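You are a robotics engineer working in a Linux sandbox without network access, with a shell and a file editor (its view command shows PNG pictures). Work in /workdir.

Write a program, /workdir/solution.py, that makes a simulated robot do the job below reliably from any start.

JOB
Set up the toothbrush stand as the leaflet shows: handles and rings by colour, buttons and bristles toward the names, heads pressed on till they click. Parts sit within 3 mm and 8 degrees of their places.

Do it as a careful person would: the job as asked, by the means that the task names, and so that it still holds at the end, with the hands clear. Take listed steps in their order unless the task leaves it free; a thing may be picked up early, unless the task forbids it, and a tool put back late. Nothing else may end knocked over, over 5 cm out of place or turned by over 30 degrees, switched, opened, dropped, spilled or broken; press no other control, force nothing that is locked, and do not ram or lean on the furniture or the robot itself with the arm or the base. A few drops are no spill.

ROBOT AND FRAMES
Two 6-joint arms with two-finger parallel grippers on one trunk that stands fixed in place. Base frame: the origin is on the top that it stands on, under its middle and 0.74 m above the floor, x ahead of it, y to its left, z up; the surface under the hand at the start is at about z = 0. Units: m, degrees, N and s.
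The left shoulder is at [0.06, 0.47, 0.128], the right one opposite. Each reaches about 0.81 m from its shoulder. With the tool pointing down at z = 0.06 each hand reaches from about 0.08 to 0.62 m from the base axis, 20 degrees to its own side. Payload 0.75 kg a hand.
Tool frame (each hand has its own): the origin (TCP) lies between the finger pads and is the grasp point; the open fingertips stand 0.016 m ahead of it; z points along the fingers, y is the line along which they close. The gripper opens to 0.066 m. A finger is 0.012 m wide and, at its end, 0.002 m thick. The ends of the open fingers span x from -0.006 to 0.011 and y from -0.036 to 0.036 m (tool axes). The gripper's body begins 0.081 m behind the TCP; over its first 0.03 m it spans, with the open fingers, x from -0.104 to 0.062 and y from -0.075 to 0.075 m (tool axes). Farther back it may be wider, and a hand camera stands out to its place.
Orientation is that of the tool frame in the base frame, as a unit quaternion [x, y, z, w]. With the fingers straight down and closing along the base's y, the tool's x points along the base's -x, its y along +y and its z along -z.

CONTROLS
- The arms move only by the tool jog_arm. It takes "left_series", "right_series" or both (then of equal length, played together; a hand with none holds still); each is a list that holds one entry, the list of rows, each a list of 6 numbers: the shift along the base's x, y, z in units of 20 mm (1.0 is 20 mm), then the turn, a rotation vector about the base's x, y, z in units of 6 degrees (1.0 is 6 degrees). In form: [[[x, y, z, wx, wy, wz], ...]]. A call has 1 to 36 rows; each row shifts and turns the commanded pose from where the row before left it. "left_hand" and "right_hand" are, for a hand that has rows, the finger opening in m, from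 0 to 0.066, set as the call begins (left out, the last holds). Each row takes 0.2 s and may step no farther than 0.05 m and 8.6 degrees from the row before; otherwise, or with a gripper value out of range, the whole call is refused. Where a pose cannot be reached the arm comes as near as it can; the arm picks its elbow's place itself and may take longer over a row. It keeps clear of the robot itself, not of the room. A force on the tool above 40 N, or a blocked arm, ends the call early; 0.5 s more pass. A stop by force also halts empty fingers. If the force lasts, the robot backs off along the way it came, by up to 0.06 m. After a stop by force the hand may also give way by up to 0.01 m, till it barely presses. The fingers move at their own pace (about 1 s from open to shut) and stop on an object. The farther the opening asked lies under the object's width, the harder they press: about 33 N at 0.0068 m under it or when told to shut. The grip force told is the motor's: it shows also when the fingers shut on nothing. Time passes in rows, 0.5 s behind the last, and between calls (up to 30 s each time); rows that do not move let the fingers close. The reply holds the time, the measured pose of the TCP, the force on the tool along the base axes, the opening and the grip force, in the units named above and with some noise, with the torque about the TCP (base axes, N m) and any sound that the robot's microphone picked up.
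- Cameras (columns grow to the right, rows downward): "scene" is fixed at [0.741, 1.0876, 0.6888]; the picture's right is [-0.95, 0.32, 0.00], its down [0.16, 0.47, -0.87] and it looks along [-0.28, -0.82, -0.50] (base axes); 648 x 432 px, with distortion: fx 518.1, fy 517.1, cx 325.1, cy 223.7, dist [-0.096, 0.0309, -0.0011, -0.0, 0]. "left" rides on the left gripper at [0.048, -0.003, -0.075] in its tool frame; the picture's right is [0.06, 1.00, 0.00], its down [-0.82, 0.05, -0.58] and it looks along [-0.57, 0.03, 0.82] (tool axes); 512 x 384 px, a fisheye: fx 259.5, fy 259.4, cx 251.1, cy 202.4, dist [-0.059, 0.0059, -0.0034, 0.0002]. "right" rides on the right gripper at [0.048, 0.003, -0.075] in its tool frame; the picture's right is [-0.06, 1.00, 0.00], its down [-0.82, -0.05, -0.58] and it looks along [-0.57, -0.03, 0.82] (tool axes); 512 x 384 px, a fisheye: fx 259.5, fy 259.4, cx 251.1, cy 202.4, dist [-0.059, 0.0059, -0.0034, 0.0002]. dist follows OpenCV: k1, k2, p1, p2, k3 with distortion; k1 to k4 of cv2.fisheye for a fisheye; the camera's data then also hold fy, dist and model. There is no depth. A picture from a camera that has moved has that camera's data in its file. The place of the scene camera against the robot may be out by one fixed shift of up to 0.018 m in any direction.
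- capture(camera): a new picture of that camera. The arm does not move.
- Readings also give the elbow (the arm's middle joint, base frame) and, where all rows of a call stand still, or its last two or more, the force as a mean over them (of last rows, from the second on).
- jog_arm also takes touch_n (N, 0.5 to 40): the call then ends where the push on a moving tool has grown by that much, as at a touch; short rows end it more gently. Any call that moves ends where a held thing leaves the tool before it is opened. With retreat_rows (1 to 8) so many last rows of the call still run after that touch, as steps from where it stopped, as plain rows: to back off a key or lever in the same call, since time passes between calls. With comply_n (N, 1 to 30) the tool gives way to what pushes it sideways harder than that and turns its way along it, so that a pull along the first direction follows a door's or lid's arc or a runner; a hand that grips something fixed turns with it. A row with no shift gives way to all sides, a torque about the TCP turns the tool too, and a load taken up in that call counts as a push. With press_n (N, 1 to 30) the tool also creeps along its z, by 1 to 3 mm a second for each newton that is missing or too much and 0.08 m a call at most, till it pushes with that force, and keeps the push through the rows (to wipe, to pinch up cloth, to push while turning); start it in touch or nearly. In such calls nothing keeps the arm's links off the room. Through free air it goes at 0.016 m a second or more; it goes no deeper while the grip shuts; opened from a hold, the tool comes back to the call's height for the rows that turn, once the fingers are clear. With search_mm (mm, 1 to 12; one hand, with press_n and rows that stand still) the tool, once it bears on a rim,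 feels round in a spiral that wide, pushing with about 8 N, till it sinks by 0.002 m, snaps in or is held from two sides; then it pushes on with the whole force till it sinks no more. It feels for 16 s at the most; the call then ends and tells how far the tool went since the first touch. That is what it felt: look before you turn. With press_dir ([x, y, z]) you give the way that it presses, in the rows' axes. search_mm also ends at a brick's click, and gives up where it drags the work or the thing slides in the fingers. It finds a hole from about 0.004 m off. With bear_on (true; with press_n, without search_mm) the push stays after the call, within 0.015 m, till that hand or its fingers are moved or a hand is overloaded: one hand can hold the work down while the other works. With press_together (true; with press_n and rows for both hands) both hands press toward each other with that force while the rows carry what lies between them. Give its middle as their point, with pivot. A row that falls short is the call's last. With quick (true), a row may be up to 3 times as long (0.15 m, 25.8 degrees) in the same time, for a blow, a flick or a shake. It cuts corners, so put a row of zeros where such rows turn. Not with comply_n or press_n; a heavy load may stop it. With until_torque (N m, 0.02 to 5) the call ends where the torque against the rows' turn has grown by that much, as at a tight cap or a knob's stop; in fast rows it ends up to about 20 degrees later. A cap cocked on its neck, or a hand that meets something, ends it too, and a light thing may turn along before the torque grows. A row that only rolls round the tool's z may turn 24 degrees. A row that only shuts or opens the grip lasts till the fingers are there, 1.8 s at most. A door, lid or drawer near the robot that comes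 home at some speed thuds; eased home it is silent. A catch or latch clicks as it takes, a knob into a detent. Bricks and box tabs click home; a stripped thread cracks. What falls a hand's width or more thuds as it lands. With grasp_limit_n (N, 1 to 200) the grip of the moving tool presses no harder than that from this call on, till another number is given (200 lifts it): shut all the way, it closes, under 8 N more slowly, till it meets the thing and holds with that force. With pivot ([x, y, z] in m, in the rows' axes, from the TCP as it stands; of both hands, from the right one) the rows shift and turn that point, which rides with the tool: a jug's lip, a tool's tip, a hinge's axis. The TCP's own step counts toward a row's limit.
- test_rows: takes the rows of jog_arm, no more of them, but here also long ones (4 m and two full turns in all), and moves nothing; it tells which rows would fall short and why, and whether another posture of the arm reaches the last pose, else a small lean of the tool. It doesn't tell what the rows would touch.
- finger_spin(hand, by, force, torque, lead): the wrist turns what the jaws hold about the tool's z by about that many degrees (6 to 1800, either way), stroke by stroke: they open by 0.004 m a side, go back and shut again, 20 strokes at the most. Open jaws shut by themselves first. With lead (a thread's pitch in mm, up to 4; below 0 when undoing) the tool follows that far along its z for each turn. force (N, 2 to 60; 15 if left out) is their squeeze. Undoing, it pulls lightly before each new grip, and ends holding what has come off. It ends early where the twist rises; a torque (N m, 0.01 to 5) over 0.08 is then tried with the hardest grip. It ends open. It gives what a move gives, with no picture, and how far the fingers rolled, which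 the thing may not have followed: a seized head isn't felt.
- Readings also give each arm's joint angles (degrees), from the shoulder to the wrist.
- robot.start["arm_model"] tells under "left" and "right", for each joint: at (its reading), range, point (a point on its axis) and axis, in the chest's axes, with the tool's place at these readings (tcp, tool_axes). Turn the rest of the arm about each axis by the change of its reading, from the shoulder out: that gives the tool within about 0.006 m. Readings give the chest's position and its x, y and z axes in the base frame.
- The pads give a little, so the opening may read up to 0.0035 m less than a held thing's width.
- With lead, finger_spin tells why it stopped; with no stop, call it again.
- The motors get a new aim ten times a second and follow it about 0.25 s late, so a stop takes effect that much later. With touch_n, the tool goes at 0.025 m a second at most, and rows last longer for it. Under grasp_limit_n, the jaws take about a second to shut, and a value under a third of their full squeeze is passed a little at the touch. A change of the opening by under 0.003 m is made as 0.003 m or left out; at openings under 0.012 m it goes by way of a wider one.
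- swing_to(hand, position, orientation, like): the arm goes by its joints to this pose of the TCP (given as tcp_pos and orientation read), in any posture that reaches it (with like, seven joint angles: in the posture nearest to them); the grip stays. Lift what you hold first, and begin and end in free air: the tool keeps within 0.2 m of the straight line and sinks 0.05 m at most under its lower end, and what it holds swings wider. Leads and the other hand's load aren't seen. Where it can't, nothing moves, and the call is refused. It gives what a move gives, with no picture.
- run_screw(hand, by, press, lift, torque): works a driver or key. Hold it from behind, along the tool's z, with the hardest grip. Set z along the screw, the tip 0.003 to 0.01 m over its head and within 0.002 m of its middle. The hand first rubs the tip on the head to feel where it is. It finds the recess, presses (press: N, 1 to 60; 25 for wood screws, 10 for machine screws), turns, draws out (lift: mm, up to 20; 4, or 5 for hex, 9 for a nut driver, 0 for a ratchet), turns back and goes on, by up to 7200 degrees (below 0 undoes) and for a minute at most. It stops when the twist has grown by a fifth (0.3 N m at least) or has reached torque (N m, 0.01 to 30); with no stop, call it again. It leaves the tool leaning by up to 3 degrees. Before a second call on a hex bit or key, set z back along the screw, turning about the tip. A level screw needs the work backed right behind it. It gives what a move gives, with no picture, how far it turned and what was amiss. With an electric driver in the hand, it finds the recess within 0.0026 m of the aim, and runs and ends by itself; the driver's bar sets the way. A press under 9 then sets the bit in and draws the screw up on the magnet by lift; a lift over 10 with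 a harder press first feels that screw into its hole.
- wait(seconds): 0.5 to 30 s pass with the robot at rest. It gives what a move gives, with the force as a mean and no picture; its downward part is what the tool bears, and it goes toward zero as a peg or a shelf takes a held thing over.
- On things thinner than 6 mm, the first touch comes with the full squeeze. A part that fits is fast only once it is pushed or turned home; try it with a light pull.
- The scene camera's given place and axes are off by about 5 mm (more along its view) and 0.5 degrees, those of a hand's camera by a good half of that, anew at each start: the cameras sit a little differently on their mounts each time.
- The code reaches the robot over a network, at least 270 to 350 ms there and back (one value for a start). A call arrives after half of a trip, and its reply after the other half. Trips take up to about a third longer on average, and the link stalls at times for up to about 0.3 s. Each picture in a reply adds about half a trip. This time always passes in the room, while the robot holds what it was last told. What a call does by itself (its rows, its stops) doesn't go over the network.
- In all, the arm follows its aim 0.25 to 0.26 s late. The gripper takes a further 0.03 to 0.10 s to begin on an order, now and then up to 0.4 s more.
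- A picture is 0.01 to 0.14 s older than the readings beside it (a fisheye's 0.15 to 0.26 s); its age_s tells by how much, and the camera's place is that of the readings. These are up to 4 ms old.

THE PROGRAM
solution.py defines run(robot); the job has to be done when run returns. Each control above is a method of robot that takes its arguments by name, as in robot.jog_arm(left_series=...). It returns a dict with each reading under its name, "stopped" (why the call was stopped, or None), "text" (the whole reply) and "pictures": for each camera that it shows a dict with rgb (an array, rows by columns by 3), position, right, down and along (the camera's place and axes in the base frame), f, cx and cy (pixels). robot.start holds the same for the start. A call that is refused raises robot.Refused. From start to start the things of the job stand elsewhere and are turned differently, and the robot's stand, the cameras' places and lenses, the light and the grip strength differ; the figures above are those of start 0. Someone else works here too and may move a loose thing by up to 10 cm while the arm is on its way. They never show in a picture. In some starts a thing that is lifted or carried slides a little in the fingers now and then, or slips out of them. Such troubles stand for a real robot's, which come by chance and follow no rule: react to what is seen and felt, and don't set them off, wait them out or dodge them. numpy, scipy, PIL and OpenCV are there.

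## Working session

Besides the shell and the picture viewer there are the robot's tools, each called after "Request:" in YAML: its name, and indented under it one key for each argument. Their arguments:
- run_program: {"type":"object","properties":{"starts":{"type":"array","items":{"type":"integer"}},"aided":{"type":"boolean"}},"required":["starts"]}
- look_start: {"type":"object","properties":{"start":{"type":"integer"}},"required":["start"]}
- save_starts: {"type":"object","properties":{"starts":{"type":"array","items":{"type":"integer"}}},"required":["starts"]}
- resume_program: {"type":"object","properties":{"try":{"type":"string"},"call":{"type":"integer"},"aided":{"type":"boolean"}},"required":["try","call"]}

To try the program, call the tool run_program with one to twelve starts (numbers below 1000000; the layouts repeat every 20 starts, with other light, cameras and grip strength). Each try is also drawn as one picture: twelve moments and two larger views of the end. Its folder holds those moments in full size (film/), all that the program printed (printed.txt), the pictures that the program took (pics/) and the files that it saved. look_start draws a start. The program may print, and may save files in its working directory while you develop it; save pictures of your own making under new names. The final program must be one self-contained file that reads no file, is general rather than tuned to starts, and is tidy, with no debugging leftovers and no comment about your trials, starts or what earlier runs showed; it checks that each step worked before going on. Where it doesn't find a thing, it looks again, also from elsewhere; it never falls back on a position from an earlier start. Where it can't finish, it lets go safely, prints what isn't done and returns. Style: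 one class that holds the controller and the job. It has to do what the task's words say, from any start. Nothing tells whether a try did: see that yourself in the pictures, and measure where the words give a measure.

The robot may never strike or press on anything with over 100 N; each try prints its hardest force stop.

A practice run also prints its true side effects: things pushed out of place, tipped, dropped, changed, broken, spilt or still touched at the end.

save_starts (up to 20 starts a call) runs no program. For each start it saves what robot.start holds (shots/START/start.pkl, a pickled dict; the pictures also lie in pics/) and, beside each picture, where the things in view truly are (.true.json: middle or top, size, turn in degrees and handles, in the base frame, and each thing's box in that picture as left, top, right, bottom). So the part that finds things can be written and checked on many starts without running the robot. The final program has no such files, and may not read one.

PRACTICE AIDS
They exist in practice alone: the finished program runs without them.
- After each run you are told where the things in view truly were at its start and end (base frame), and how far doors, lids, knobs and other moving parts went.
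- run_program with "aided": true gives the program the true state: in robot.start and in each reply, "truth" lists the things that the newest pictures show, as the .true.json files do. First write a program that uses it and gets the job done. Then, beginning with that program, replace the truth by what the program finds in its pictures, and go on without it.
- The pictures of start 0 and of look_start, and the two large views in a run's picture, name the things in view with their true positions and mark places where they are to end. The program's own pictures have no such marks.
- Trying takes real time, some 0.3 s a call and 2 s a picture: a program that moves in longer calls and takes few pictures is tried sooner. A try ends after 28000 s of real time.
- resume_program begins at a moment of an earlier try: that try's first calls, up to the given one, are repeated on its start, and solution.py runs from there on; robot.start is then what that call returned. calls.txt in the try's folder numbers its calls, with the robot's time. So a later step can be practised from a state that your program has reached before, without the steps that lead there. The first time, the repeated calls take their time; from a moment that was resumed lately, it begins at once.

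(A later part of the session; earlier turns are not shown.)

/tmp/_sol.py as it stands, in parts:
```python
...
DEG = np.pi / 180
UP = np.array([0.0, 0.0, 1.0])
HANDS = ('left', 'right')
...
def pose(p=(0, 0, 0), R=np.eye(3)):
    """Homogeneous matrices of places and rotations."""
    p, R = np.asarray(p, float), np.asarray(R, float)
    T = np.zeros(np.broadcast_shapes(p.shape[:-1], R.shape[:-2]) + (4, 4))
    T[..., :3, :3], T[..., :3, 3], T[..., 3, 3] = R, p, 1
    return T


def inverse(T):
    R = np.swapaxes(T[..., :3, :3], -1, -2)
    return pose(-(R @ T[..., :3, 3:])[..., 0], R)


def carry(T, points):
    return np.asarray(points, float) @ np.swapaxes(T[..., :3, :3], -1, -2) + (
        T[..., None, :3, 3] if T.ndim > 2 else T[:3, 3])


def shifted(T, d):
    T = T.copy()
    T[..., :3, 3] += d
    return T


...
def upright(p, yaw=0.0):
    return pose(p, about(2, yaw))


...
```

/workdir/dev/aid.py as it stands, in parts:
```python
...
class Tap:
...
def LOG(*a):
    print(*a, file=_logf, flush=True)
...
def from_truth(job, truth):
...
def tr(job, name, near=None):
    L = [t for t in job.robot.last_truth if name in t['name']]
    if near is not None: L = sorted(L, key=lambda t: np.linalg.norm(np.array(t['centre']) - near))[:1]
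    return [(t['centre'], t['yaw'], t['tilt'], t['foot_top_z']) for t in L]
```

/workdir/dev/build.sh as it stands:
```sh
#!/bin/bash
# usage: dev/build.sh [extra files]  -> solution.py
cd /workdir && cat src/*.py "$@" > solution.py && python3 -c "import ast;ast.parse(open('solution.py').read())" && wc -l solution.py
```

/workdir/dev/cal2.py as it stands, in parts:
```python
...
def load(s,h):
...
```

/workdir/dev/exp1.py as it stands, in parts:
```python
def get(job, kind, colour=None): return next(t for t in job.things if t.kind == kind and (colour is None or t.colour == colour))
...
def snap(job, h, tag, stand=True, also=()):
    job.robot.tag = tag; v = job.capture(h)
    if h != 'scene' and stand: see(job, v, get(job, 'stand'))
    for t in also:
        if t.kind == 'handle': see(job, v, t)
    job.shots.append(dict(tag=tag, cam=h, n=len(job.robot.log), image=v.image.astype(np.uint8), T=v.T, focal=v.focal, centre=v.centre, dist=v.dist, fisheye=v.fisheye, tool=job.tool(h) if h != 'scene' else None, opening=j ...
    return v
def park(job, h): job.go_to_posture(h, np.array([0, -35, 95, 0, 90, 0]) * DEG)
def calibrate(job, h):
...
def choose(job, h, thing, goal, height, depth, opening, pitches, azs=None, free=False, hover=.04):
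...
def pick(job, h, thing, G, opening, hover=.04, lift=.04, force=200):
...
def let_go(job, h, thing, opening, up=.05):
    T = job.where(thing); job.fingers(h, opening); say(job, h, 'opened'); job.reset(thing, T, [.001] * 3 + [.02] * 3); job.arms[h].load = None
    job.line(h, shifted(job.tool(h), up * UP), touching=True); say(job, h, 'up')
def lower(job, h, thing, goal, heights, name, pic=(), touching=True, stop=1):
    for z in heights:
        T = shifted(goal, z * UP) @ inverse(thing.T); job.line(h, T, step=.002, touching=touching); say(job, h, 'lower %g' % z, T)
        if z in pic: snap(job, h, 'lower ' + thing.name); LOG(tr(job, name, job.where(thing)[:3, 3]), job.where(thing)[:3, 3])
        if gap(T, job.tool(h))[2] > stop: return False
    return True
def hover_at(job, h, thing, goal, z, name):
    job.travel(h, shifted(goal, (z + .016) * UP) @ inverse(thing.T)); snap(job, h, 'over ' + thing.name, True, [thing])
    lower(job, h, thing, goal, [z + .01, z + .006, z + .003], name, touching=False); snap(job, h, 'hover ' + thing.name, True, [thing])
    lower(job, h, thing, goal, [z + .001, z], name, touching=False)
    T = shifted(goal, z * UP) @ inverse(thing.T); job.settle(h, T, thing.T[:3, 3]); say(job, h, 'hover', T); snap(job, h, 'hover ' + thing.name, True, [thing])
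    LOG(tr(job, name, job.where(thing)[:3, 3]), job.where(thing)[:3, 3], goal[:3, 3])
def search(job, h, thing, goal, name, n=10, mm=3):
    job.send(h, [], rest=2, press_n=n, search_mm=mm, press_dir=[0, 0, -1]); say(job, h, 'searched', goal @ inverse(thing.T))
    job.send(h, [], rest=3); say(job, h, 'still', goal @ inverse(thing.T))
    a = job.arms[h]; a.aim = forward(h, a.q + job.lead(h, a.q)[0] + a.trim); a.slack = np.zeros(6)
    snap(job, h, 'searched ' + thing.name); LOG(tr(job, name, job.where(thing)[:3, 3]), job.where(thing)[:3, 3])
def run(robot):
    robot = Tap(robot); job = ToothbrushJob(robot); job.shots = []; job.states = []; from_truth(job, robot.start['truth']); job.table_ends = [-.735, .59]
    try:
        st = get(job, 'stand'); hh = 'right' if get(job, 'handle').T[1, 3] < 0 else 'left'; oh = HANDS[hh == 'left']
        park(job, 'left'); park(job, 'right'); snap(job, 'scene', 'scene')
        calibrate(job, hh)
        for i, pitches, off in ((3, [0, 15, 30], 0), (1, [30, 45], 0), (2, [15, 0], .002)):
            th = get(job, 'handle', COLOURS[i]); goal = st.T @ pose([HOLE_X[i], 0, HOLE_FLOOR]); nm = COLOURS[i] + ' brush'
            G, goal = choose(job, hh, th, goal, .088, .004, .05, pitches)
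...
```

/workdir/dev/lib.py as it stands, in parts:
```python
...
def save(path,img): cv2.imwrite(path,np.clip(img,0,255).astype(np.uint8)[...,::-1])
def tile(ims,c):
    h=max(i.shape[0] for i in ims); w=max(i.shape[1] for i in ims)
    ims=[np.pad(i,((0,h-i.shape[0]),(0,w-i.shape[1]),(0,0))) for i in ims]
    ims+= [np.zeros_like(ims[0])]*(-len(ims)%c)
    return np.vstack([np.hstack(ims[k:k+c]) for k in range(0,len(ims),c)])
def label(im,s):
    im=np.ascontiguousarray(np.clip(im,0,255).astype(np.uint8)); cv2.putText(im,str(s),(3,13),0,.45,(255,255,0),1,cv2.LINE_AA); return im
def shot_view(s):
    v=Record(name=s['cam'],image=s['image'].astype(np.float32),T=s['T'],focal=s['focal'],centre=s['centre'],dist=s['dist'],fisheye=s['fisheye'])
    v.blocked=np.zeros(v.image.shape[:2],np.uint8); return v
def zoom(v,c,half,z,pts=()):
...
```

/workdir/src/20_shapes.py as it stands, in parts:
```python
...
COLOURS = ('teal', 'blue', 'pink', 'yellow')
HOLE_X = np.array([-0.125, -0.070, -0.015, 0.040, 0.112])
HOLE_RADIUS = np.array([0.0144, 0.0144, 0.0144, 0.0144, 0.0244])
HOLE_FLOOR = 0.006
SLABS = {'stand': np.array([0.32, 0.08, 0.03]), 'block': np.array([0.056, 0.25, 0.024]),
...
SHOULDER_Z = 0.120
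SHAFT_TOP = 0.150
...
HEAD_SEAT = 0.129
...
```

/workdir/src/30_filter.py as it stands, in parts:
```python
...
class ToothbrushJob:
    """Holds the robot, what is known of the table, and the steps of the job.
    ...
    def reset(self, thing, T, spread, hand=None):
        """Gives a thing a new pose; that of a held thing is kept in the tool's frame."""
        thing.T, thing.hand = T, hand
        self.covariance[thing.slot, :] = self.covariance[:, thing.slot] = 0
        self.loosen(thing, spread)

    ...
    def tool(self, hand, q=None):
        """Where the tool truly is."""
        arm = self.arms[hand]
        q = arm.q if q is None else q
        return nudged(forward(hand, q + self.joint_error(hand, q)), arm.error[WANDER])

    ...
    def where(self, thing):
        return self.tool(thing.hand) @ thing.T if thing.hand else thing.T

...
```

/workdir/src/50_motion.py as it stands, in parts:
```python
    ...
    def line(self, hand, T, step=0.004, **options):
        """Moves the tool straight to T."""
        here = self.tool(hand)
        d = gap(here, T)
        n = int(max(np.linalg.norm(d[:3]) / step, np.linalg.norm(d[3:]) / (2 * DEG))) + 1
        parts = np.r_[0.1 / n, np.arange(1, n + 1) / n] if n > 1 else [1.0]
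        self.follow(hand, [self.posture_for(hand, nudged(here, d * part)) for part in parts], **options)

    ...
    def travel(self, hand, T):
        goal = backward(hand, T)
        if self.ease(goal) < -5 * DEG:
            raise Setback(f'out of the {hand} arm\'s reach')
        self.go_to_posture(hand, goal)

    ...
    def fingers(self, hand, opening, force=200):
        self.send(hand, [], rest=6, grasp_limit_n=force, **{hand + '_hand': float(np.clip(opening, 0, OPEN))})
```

```bash
cd /workdir && cat runs/009_start11/trace.txt | cut -c1-220 | head -120
```

```text
fingers True [ 0.0019  0.0007 -0.0046 -0.006   0.0006 -0.0052]
   see stand left 292 0.99 [-6.2 -5.4  5.9 -1.5  1.7  2.2] 3
   see stand left 261 1.0 [ 1.2  0.7 -1.1 -0.1 -0.   0.3] 4
   see stand left 291 1.0 [-1.7 -0.2  0.5  0.   0.2  0.1] 5
   see stand left 268 1.0 [ 0.1 -0.2 -0.6 -0.3  0.1  0. ] 6
   see stand left 283 1.0 [-0.4  0.5  0.3  0.1 -0.1 -0.1] 2
left [-0.3013  0.8045 -0.5588  1.7782  0.9698  1.6846] [ 0.0019  0.0006 -0.0046 -0.0066  0.0004 -0.0056]
chosen yellow handle (np.int64(45), 0, np.float64(0.022160927622763227))
   see yellow handle left 125 0.9 [-0.2 -0.6  0.7 -0.1 -0.3 -0. ] 2
   see yellow handle left 121 0.79 [-0.8 -0.5 -0.4 -0.1  0.1 -0. ] 3
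20 down miss [ 0.6 -0.2 -0.3 -0.1  0.1  0.3] F [-0.5, -1.5, 3.3] w 0.0499 0.1
25 settled miss [-0.3 -0.8  1.3 -0.1  0.2 -0.1] F [0.2, 3.6, -3.1] w 0.0499 0.0
   see yellow handle left 125 0.8 [-0.1  0.  -0.   0.1  0.   0. ] 1
27 shut miss [-0.3 -0.9  1.3 -0.1  0.2 -0.1] F [1.4, 0.6, 1.2] w 0.0266 32.6
[([0.117, 0.249, 0.08], -92.0, 0, [0.006, 0.154])]
29 lift 0.005 miss [ 0.6  0.1 -2.4  0.2 -0.   0.4] F [-0.2, 0.1, -2.8] w 0.0266 32.6
30 lift 0.01 miss [-0.3  0.1 -2.1  0.5  0.   0.1] F [0.3, 0.5, -5.6] w 0.0266 32.6
31 lift 0.02 miss [ 0.2  0.9 -1.8  0.6 -0.1  0. ] F [-0.4, 0.3, -5.3] w 0.0266 33.4
32 lift 0.04 miss [ 0.1  0.5 -2.2  0.5 -0.   0.1] F [-1.4, -0.4, -5.6] w 0.0266 33.1
   see yellow handle left 122 0.8 [ 0.2 -0.5 -0.  -0.1 -0.5 -0. ] 1
[([0.117, 0.251, 0.117], -92.0, 1, [0.042, 0.191])] [0.1172 0.2514 0.0425]
   see stand left 197 1.0 [ 0.3  0.6  0.4  0.1 -0.1 -0. ] 1
   see yellow handle left 121 0.8 [-0.1 -0.1  0.   0.   0.1  0. ] 1
37 lower 0.037 miss [-0.1  0.2 -0.3 -0.3 -0.2 -0. ] F [4.6, -16.8, 1.4] w 0.0266 32.8
38 lower 0.033 miss [-0.4 -0.4  0.9 -0.2 -0.   0.1] F [-1.8, 12.7, -4.2] w 0.0266 32.9
39 lower 0.03 miss [0.1 0.8 0.1 0.3 0.1 0. ] F [2.8, -17.9, 1.5] w 0.0266 32.8
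   see stand left 186 0.99 [-0.3  0.3 -0.1  0.  -0.  -0. ] 2
   see yellow handle left 120 0.79 [ 0.1 -0.1  0.  -0.  -0.   0. ] 0
41 lower 0.028 miss [-0.7 -0.2 -1.7  0.1  0.  -0.1] F [5.3, -17.1, 2.2] w 0.0266 32.5
42 lower 0.027 miss [-0.5 -0.1  0.1 -0.   0.  -0.1] F [3.9, -16.9, 1.7] w 0.0266 33.1
43 hover miss [-0.3 -0.  -0.   0.   0.  -0.1] F [1.7, -7.0, -2.1] w 0.0266 33.2
   see stand left 187 1.0 [ 0.   0.1  0.  -0.  -0.  -0. ] 1
   see yellow handle left 123 0.81 [ 0.1 -0.1  0.  -0.  -0.   0. ] 1
[([0.167, -0.057, 0.109], -96.0, 1, [0.035, 0.183])] [ 0.167  -0.0562  0.0332] [ 0.1668 -0.0563  0.006 ]
45 lower 0.024 miss [ 0.3 -0.5  1.5 -0.2 -0.  -0. ] F [2.0, -15.6, 2.1] w 0.0266 32.5
46 lower 0.021 miss [ 0.1 -0.3  0.9 -0.2 -0.1 -0.1] F [3.5, -17.7, 1.8] w 0.0266 33.1
47 lower 0.018 miss [ 0.5 -0.7  1.2 -0.4 -0.   0. ] F [-0.2, -3.6, 3.1] w 0.0266 32.9
   see stand left 188 1.0 [-0.3  0.1 -0.  -0.  -0.  -0. ] 2
[([0.167, -0.058, 0.101], -96.0, 0, [0.027, 0.175])] [ 0.1677 -0.0573  0.0251]
49 lower 0.01 miss [ 0.9 -0.6  0.8 -0.3 -0.1  0.4] F [3.1, -16.5, 0.9] w 0.0266 33.4
50 lower 0.003 miss [-0.   0.  -0.5  0.   0.1 -0.1] F [-0.2, 5.4, 0.0] w 0.0266 32.7
51 lower 0 miss [ 0.5 -0.8  2.6 -0.2  0.1 -0.1] F [3.3, -11.8, -0.1] w 0.0266 33.5
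52 lower -0.003 miss [ 0.5 -0.4  5.5 -0.6 -0.1 -0.1] F [3.4, -13.1, 2.9] w 0.0266 33.4
   see stand left 159 1.0 [-0.  -0.1  0.1  0.  -0.  -0. ] 0
[([0.167, -0.057, 0.084], -96.0, 0, [0.01, 0.158])] [ 0.1675 -0.0573  0.0084]
54 opened   F [3.1, -12.4, 1.6] w 0.0497 0.0
55 up   F [-2.6, 15.9, -5.2] w 0.0497 0.0
   see stand left 202 1.0 [ 0.3  0.5  0.1  0.1 -0.   0. ] 1
[([0.167, -0.057, 0.084], -96.0, 0, [0.01, 0.158])] [ 0.1668 -0.0563  0.006 ]
chosen blue handle (np.int64(75), 30, np.float64(0.031385248031992566))
   see blue handle left 119 0.89 [-3.2  0.8 -0.5  0.   0.5  0. ] 7
   see blue handle left 140 0.89 [-1.1 -0.2  0.3  0.1  0.2 -0. ] 4
63 down miss [-0.5  0.4 -0.5 -0.2  0.3 -0. ] F [0.5, -2.2, 3.4] w 0.0497 0.0
68 settled miss [ 0.1  0.2 -0.  -0.   0.   0.2] F [0.6, 3.8, -2.3] w 0.0497 0.0
   see blue handle left 144 0.89 [-0.5  0.   0.3  0.   0.1 -0. ] 2
70 shut miss [ 0.1  0.3 -0.3  0.   0.   0.2] F [1.4, 3.3, -0.6] w 0.0257 32.8
[([0.06, 0.269, 0.08], -99.0, 0, [0.006, 0.154])]
72 lift 0.005 miss [-0.1  0.2 -0.8  0.4 -0.1  0.3] F [-0.4, 0.5, -5.8] w 0.0257 32.7
73 lift 0.01 miss [-0.1  0.7 -1.4  0.3  0.1  0.3] F [0.8, 0.2, -5.3] w 0.0257 33.2
74 lift 0.02 miss [-0.7  0.2 -1.6  0.2  0.   0.2] F [0.9, 0.5, -5.4] w 0.0257 33.2
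75 lift 0.04 miss [ 0.1  0.2 -1.5  0.2 -0.   0. ] F [-0.7, 0.7, -7.2] w 0.0259 32.9
   see blue handle left 144 0.84 [ 2.3 -0.9 -0.6 -0.2 -0.5 -0. ] 6
[([0.06, 0.269, 0.119], -100.0, 0, [0.045, 0.193])] [0.0594 0.2681 0.0443]
   TEXT 77 ['stopped in row 9 (left hand): the held thing left the tool; the commanded pose is now the measured one']
Traceback (most recent call last):
  File "solution.py", line 1052, in run
    hover_at(job, hh, th, goal, .027, nm)
    ~~~~~~~~^^^^^^^^^^^^^^^^^^^^^^^^^^^^^
  File "solution.py", line 1031, in hover_at
    job.travel(h, shifted(goal, (z + .016) * UP) @ inverse(thing.T)); snap(job, h, 'over ' + thing.name, True, [thing])
    ~~~~~~~~~~^^^^^^^^^^^^^^^^^^^^^^^^^^^^^^^^^^^^^^^^^^^^^^^^^^^^^^
  File "solution.py", line 909, in travel
    self.go_to_posture(hand, goal)
    ~~~~~~~~~~~~~~~~~~^^^^^^^^^^^^
  File "solution.py", line 914, in go_to_posture
    self.follow(hand, path[keep], rest=3)
    ~~~~~~~~~~~^^^^^^^^^^^^^^^^^^^^^^^^^^
  File "solution.py", line 872, in follow
    raise Setback(f'the {hand} arm was stopped: {self.reading["stopped"]}')
<run_path>.Setback: the left arm was stopped: stopped in row 9 (left hand): the held thing left the tool; the commanded pose is now the measured one
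```

```bash
cd /workdir && cat > dev/shots.py <<'E'
exec(open('/workdir/dev/lib.py').read())
# usage: shots.py run pattern [cols] [zoom] [cx cy hw hh]
import re
sh=pickle.load(open(f'/workdir/runs/{sys.argv[1]}/log.pkl','rb'))['shots']
cols=int(sys.argv[3]) if len(sys.argv)>3 else 3; z=float(sys.argv[4]) if len(sys.argv)>4 else 1
box=[float(x) for x in sys.argv[5:9]] or [256,192,256,192]
ims=[]
for k,s in enumerate(sh):
    if re.search(sys.argv[2],f"{k} {s['tag']}"): ims.append(label(zoom(shot_view(s),box[:2],box[2:],z),f"{k} {s['tag']}"))
save('/tmp/m.png',tile(ims,cols))
E
python3 dev/shots.py 009_start11 'blue|placed' 3
```

```text
(no output)
```

View /tmp/m.png

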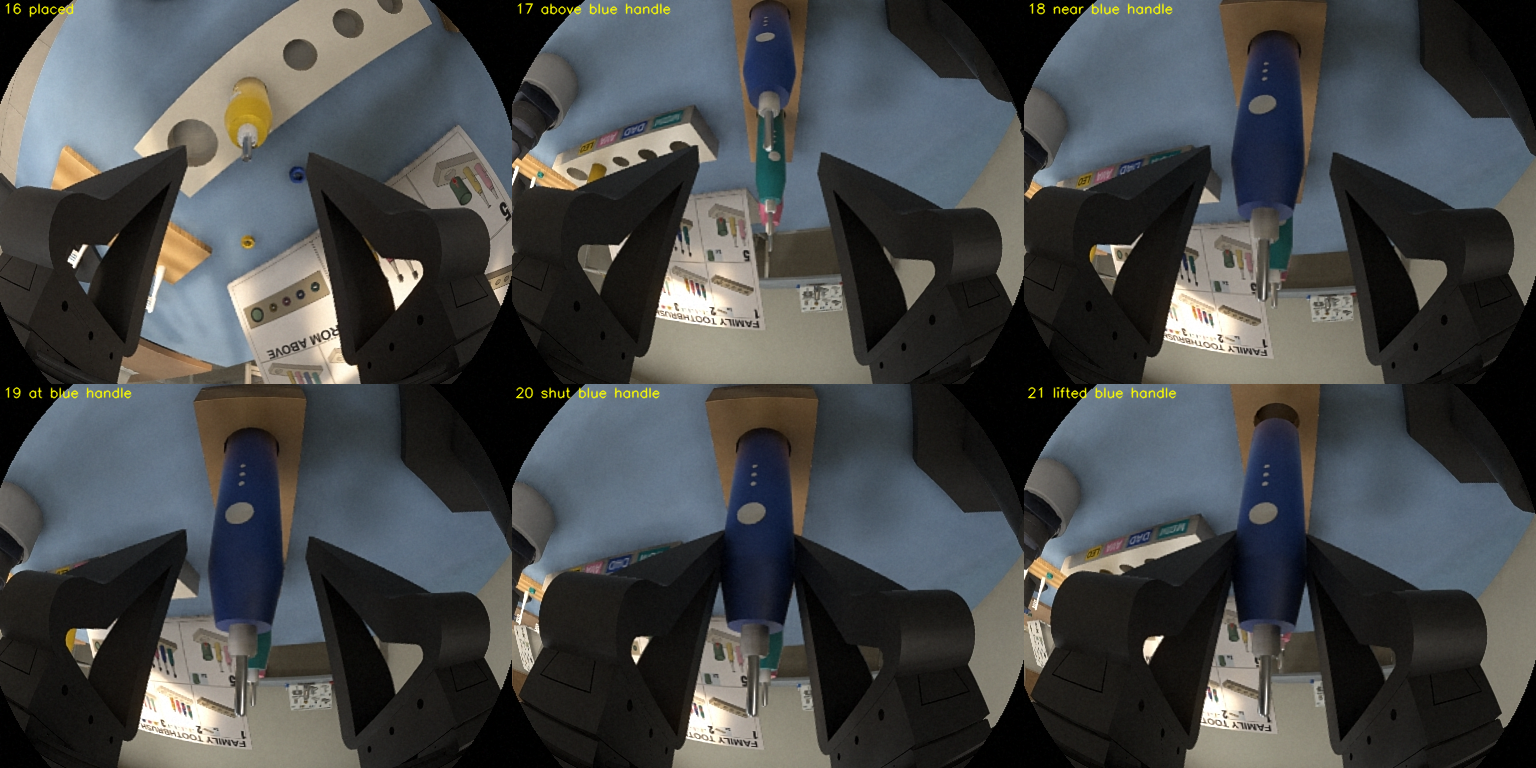

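```bash
cd /workdir && sed -i 's/^HOLE_FLOOR = 0.006/HOLE_FLOOR = 0.010/' src/20_shapes.py && python3 - <<'E'
p='dev/exp1.py'; s=open(p).read()
i=s.index('def run(robot)')
s=s[:i]+'''def again(job, h, th, nm, f):
    for attempt in range(3):
        try: return f()
        except Setback as e:
            LOG('SETBACK', e); p = job.where(th)[:3, 3]; job.arms[h].load = None; job.reset(th, job.where(th), [.001] * 6); job.fingers(h, .05)
            job.line(h, shifted(job.tool(h), .05 * UP), touching=True); snap(job, h, 'lost', False); L = tr(job, nm, p); snap(job, 'scene', 'lost'); L = L or tr(job, nm, p); LOG(L)
            c, yaw, tilt, z = L[0]
            if tilt > 10 and th.kind != 'ring': return
            job.reset(th, upright([c[0], c[1], z[0]], yaw * DEG), [.001, .001, .0002, .002, .002, .01])
def run(robot):
    robot = Tap(robot); job = ToothbrushJob(robot); job.shots = []; job.states = []; from_truth(job, robot.start['truth']); job.table_ends = [-.70, .59]
    try:
        st = get(job, 'stand'); hh = 'right' if get(job, 'handle').T[1, 3] < 0 else 'left'; oh = HANDS[hh == 'left']
        park(job, 'left'); park(job, 'right'); snap(job, 'scene', 'scene')
        calibrate(job, hh)
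        for i, pitches, off in ((3, [0, 15, 30], 0), (2, [30, 45], .002)):
            th = get(job, 'handle', COLOURS[i]); nm = COLOURS[i] + ' brush'
            def f():
                goal = st.T @ pose([HOLE_X[i], 0, HOLE_FLOOR])
                G, goal = choose(job, hh, th, goal, .088, .004 if pitches[0] == 0 else .008, .05, pitches)
                pick(job, hh, th, G, .05, hover=.06)
                goal = st.T @ pose([HOLE_X[i] + off, 0, HOLE_FLOOR])
                hover_at(job, hh, th, goal, .023, nm)
                if lower(job, hh, th, goal, [.020, .017, .014], nm, (.014,), stop=.0025): lower(job, hh, th, goal, [.007, .003, 0, -.002], nm, (-.002,))
                else: search(job, hh, th, goal, nm)
                let_go(job, hh, th, .05, .06); snap(job, hh, 'placed'); LOG(tr(job, nm), goal[:3, 3]); job.reset(th, st.T @ pose([HOLE_X[i], 0, HOLE_FLOOR]), [.0005, .0005, .0001] + [.02] * 3)
            again(job, hh, th, nm, f)
        park(job, hh); calibrate(job, oh); h = oh
        for i, pitches in ((3, [0, 15, 30]), (2, [30, 45])):
            hd = get(job, 'handle', COLOURS[i]); th = get(job, 'ring', COLOURS[i]); nm = COLOURS[i] + ' marker'
            def f():
                goal = hd.T @ pose([0, 0, SHOULDER_Z])
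                G, goal = choose(job, h, th, goal, .005, .004 if pitches[0] == 0 else .002, .032, pitches, free=True)
                pick(job, h, th, G, .032)
                job.travel(h, shifted(goal, .05 * UP) @ inverse(th.T)); snap(job, h, 'look', True, [hd]); goal[:3, 3] = carry(hd.T, [0, 0, SHOULDER_Z + .015]) - .015 * UP
                hover_at(job, h, th, goal, .034, nm)
                lower(job, h, th, goal, [.028, .02, .013, .010, .007, .004, .001, -.002], nm, (.02, .01, -.002), stop=.004)
                let_go(job, h, th, .032); snap(job, h, 'placed', True, [hd]); LOG(tr(job, nm), goal[:3, 3]); job.reset(th, goal, [.0005] * 3 + [.01] * 3)
            again(job, h, th, nm, f)
        heads = sorted([t for t in job.things if t.kind == 'head'], key=lambda t: -t.T[0, 3])
        for th, i, pitches, height in ((heads[0], 3, [0, 15, 30], .066), (heads[1], 2, [45, 30], .025)):
            hd = get(job, 'handle', COLOURS[i]); nm = 'fresh'
            def f():
                goal = st.T @ pose([HOLE_X[i], 0, HOLE_FLOOR + HEAD_SEAT])
                G, goal = choose(job, h, th, goal, height, .004, .036, pitches, azs=[90, 270] if height > .05 else None)
                pick(job, h, th, G, .036, hover=.05)
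                job.travel(h, shifted(goal, .05 * UP) @ inverse(th.T)); snap(job, h, 'look', True, [hd]); goal[:3, 3] = carry(hd.T, [0, 0, SHAFT_TOP]) - (SHAFT_TOP - HEAD_SEAT) * UP
                hover_at(job, h, th, goal, .026, nm)
                lower(job, h, th, goal, [.022, .019, .016, .012, .008, .004, .001, -.002, -.005, -.009, -.014, -.02, -.026], nm, (.016, .001, -.009, -.026))
                job.line(h, job.tool(h), touching=True)
                let_go(job, h, th, .036, .06); snap(job, h, 'placed'); LOG(tr(job, nm, goal[:3, 3]), goal[:3, 3]); job.reset(th, goal, [.0005] * 3 + [.01] * 3)
            again(job, h, th, nm, f)
    except Exception:
        import traceback; LOG(traceback.format_exc()); print(traceback.format_exc()[-300:])
    pickle.dump(dict(shots=job.shots, states=job.states, log=robot.log), open('log.pkl', 'wb'))
'''
open(p,'w').write(s)
E
dev/build.sh dev/aid.py dev/exp1.py
```

```text
1095 solution.py
```

Request:
run_program:
  starts: [31,8]
  aided: true

```text
start 31: the program ran to its end; ended at 609 s after 299 calls; force stops 0; side effects: none; picture: runs/010_start31/film.png
truly, at the start (base frame, m): toothbrush stand middle [0.171, -0.017, 0.015], turned -96.0 degrees; teal brush handle middle [0.174, 0.231, 0.08], turned -122.0 degrees; teal marker ring middle [0.12, -0.278, 0.016], turned -90.0 degrees; blue brush handle middle [0.06, 0.268, 0.08], turned -99.0 degrees; blue marker ring middle [0.27, -0.091, 0.004], turned -166.0 degrees; pink brush handle middle [0.231, 0.212, 0.08], turned -114.0 degrees; pink marker ring middle [0.174, -0.223, 0.004], turned -54.0 degrees; yellow brush handle middle [0.117, 0.25, 0.08], turned -92.0 degrees; yellow marker ring middle [0.299, -0.204, 0.004], turned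 170.0 degrees; green rinse cup middle [0.242, -0.455, 0.038], turned 162.0 degrees; fresh brush head middle [0.058, -0.333, 0.052], turned -90.0 degrees; fresh brush head middle [0.118, -0.333, 0.052], turned -90.0 degrees; fresh brush head middle [0.178, -0.333, 0.052], turned -90.0 degrees; fresh brush head middle [0.238, -0.333, 0.052], turned -90.0 degrees; handle block middle [0.146, 0.24, 0.012], turned -108.0 degrees; peg board middle [0.15, -0.305, 0.014], turned -90.0 degrees
truly, at the end (base frame, m): toothbrush stand middle [0.171, -0.017, 0.015], turned -96.0 degrees; teal brush handle middle [0.174, 0.231, 0.08], turned -122.0 degrees; teal marker ring middle [0.12, -0.278, 0.016], turned -90.0 degrees; blue brush handle middle [0.06, 0.268, 0.08], turned -99.0 degrees; blue marker ring middle [0.27, -0.091, 0.004], turned -166.0 degrees; pink brush handle middle [0.183, 0.06, 0.043], turned -8.0 degrees; pink marker ring middle [0.242, -0.031, 0.004], turned 20.0 degrees; yellow brush handle middle [0.166, -0.057, 0.084], turned -95.0 degrees; yellow marker ring middle [0.173, -0.118, 0.014], turned 163.0 degrees; green rinse cup middle [0.242, -0.455, 0.038], turned 162.0 degrees; fresh brush head middle [0.058, -0.333, 0.052], turned -90.0 degrees; fresh brush head middle [0.118, -0.333, 0.052], turned -90.0 degrees; fresh brush head middle [0.178, -0.333, 0.052], turned -93.0 degrees; leaflet middle [0.451, -0.096, 0.133], turned -93.0 degrees; handle block middle [0.146, 0.24, 0.012], turned -108.0 degrees; peg board middle [0.15, -0.305, 0.014], turned -90.0 degrees

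start 8: the program ran to its end; ended at 647 s after 312 calls; force stops 0; side effects: none; picture: runs/010_start8/film.png
truly, at the start (base frame, m): toothbrush stand middle [0.188, -0.037, 0.015], turned -101.0 degrees; teal brush handle middle [0.296, 0.233, 0.08], turned -114.0 degrees; teal marker ring middle [0.066, -0.123, 0.004], turned 64.0 degrees; blue brush handle middle [0.178, 0.254, 0.08], turned -91.0 degrees; blue marker ring middle [0.275, -0.23, 0.004], turned 18.0 degrees; pink brush handle middle [0.355, 0.223, 0.08], turned -106.0 degrees; pink marker ring middle [0.022, -0.203, 0.004], turned 101.0 degrees; yellow brush handle middle [0.237, 0.244, 0.08], turned -84.0 degrees; yellow marker ring middle [0.05, -0.164, 0.004], turned 159.0 degrees; green rinse cup middle [0.312, -0.433, 0.038], turned -56.0 degrees; fresh brush head middle [0.058, -0.333, 0.052], turned -90.0 degrees; fresh brush head middle [0.118, -0.333, 0.052], turned -90.0 degrees; fresh brush head middle [0.178, -0.333, 0.052], turned -90.0 degrees; fresh brush head middle [0.238, -0.333, 0.052], turned -90.0 degrees; handle block middle [0.267, 0.239, 0.012], turned -100.0 degrees; leaflet middle [0.444, -0.152, 0.133], turned -85.0 degrees
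truly, at the end (base frame, m): toothbrush stand middle [0.188, -0.037, 0.015], turned -101.0 degrees; teal brush handle middle [0.296, 0.233, 0.08], turned -114.0 degrees; teal marker ring middle [0.066, -0.123, 0.004], turned 64.0 degrees; blue brush handle middle [0.178, 0.254, 0.08], turned -91.0 degrees; blue marker ring middle [0.275, -0.23, 0.004], turned 18.0 degrees; pink brush handle middle [0.191, -0.022, 0.084], turned -93.0 degrees; pink marker ring middle [0.192, -0.022, 0.132], turned 107.0 degrees; yellow brush handle middle [0.18, -0.077, 0.084], turned -110.0 degrees; yellow marker ring middle [0.18, -0.077, 0.132], turned 153.0 degrees; green rinse cup middle [0.312, -0.433, 0.038], turned -56.0 degrees; fresh brush head middle [0.052, -0.332, 0.052], turned -91.0 degrees; fresh brush head middle [0.112, -0.332, 0.052], turned -91.0 degrees; fresh brush head middle [0.128, 0.014, 0.006], turned -117.0 degrees; fresh brush head middle [0.09, -0.146, 0.006], turned -115.0 degrees; leaflet middle [0.444, -0.152, 0.133], turned -85.0 degrees; handle block middle [0.267, 0.239, 0.012], turned -100.0 degrees
```

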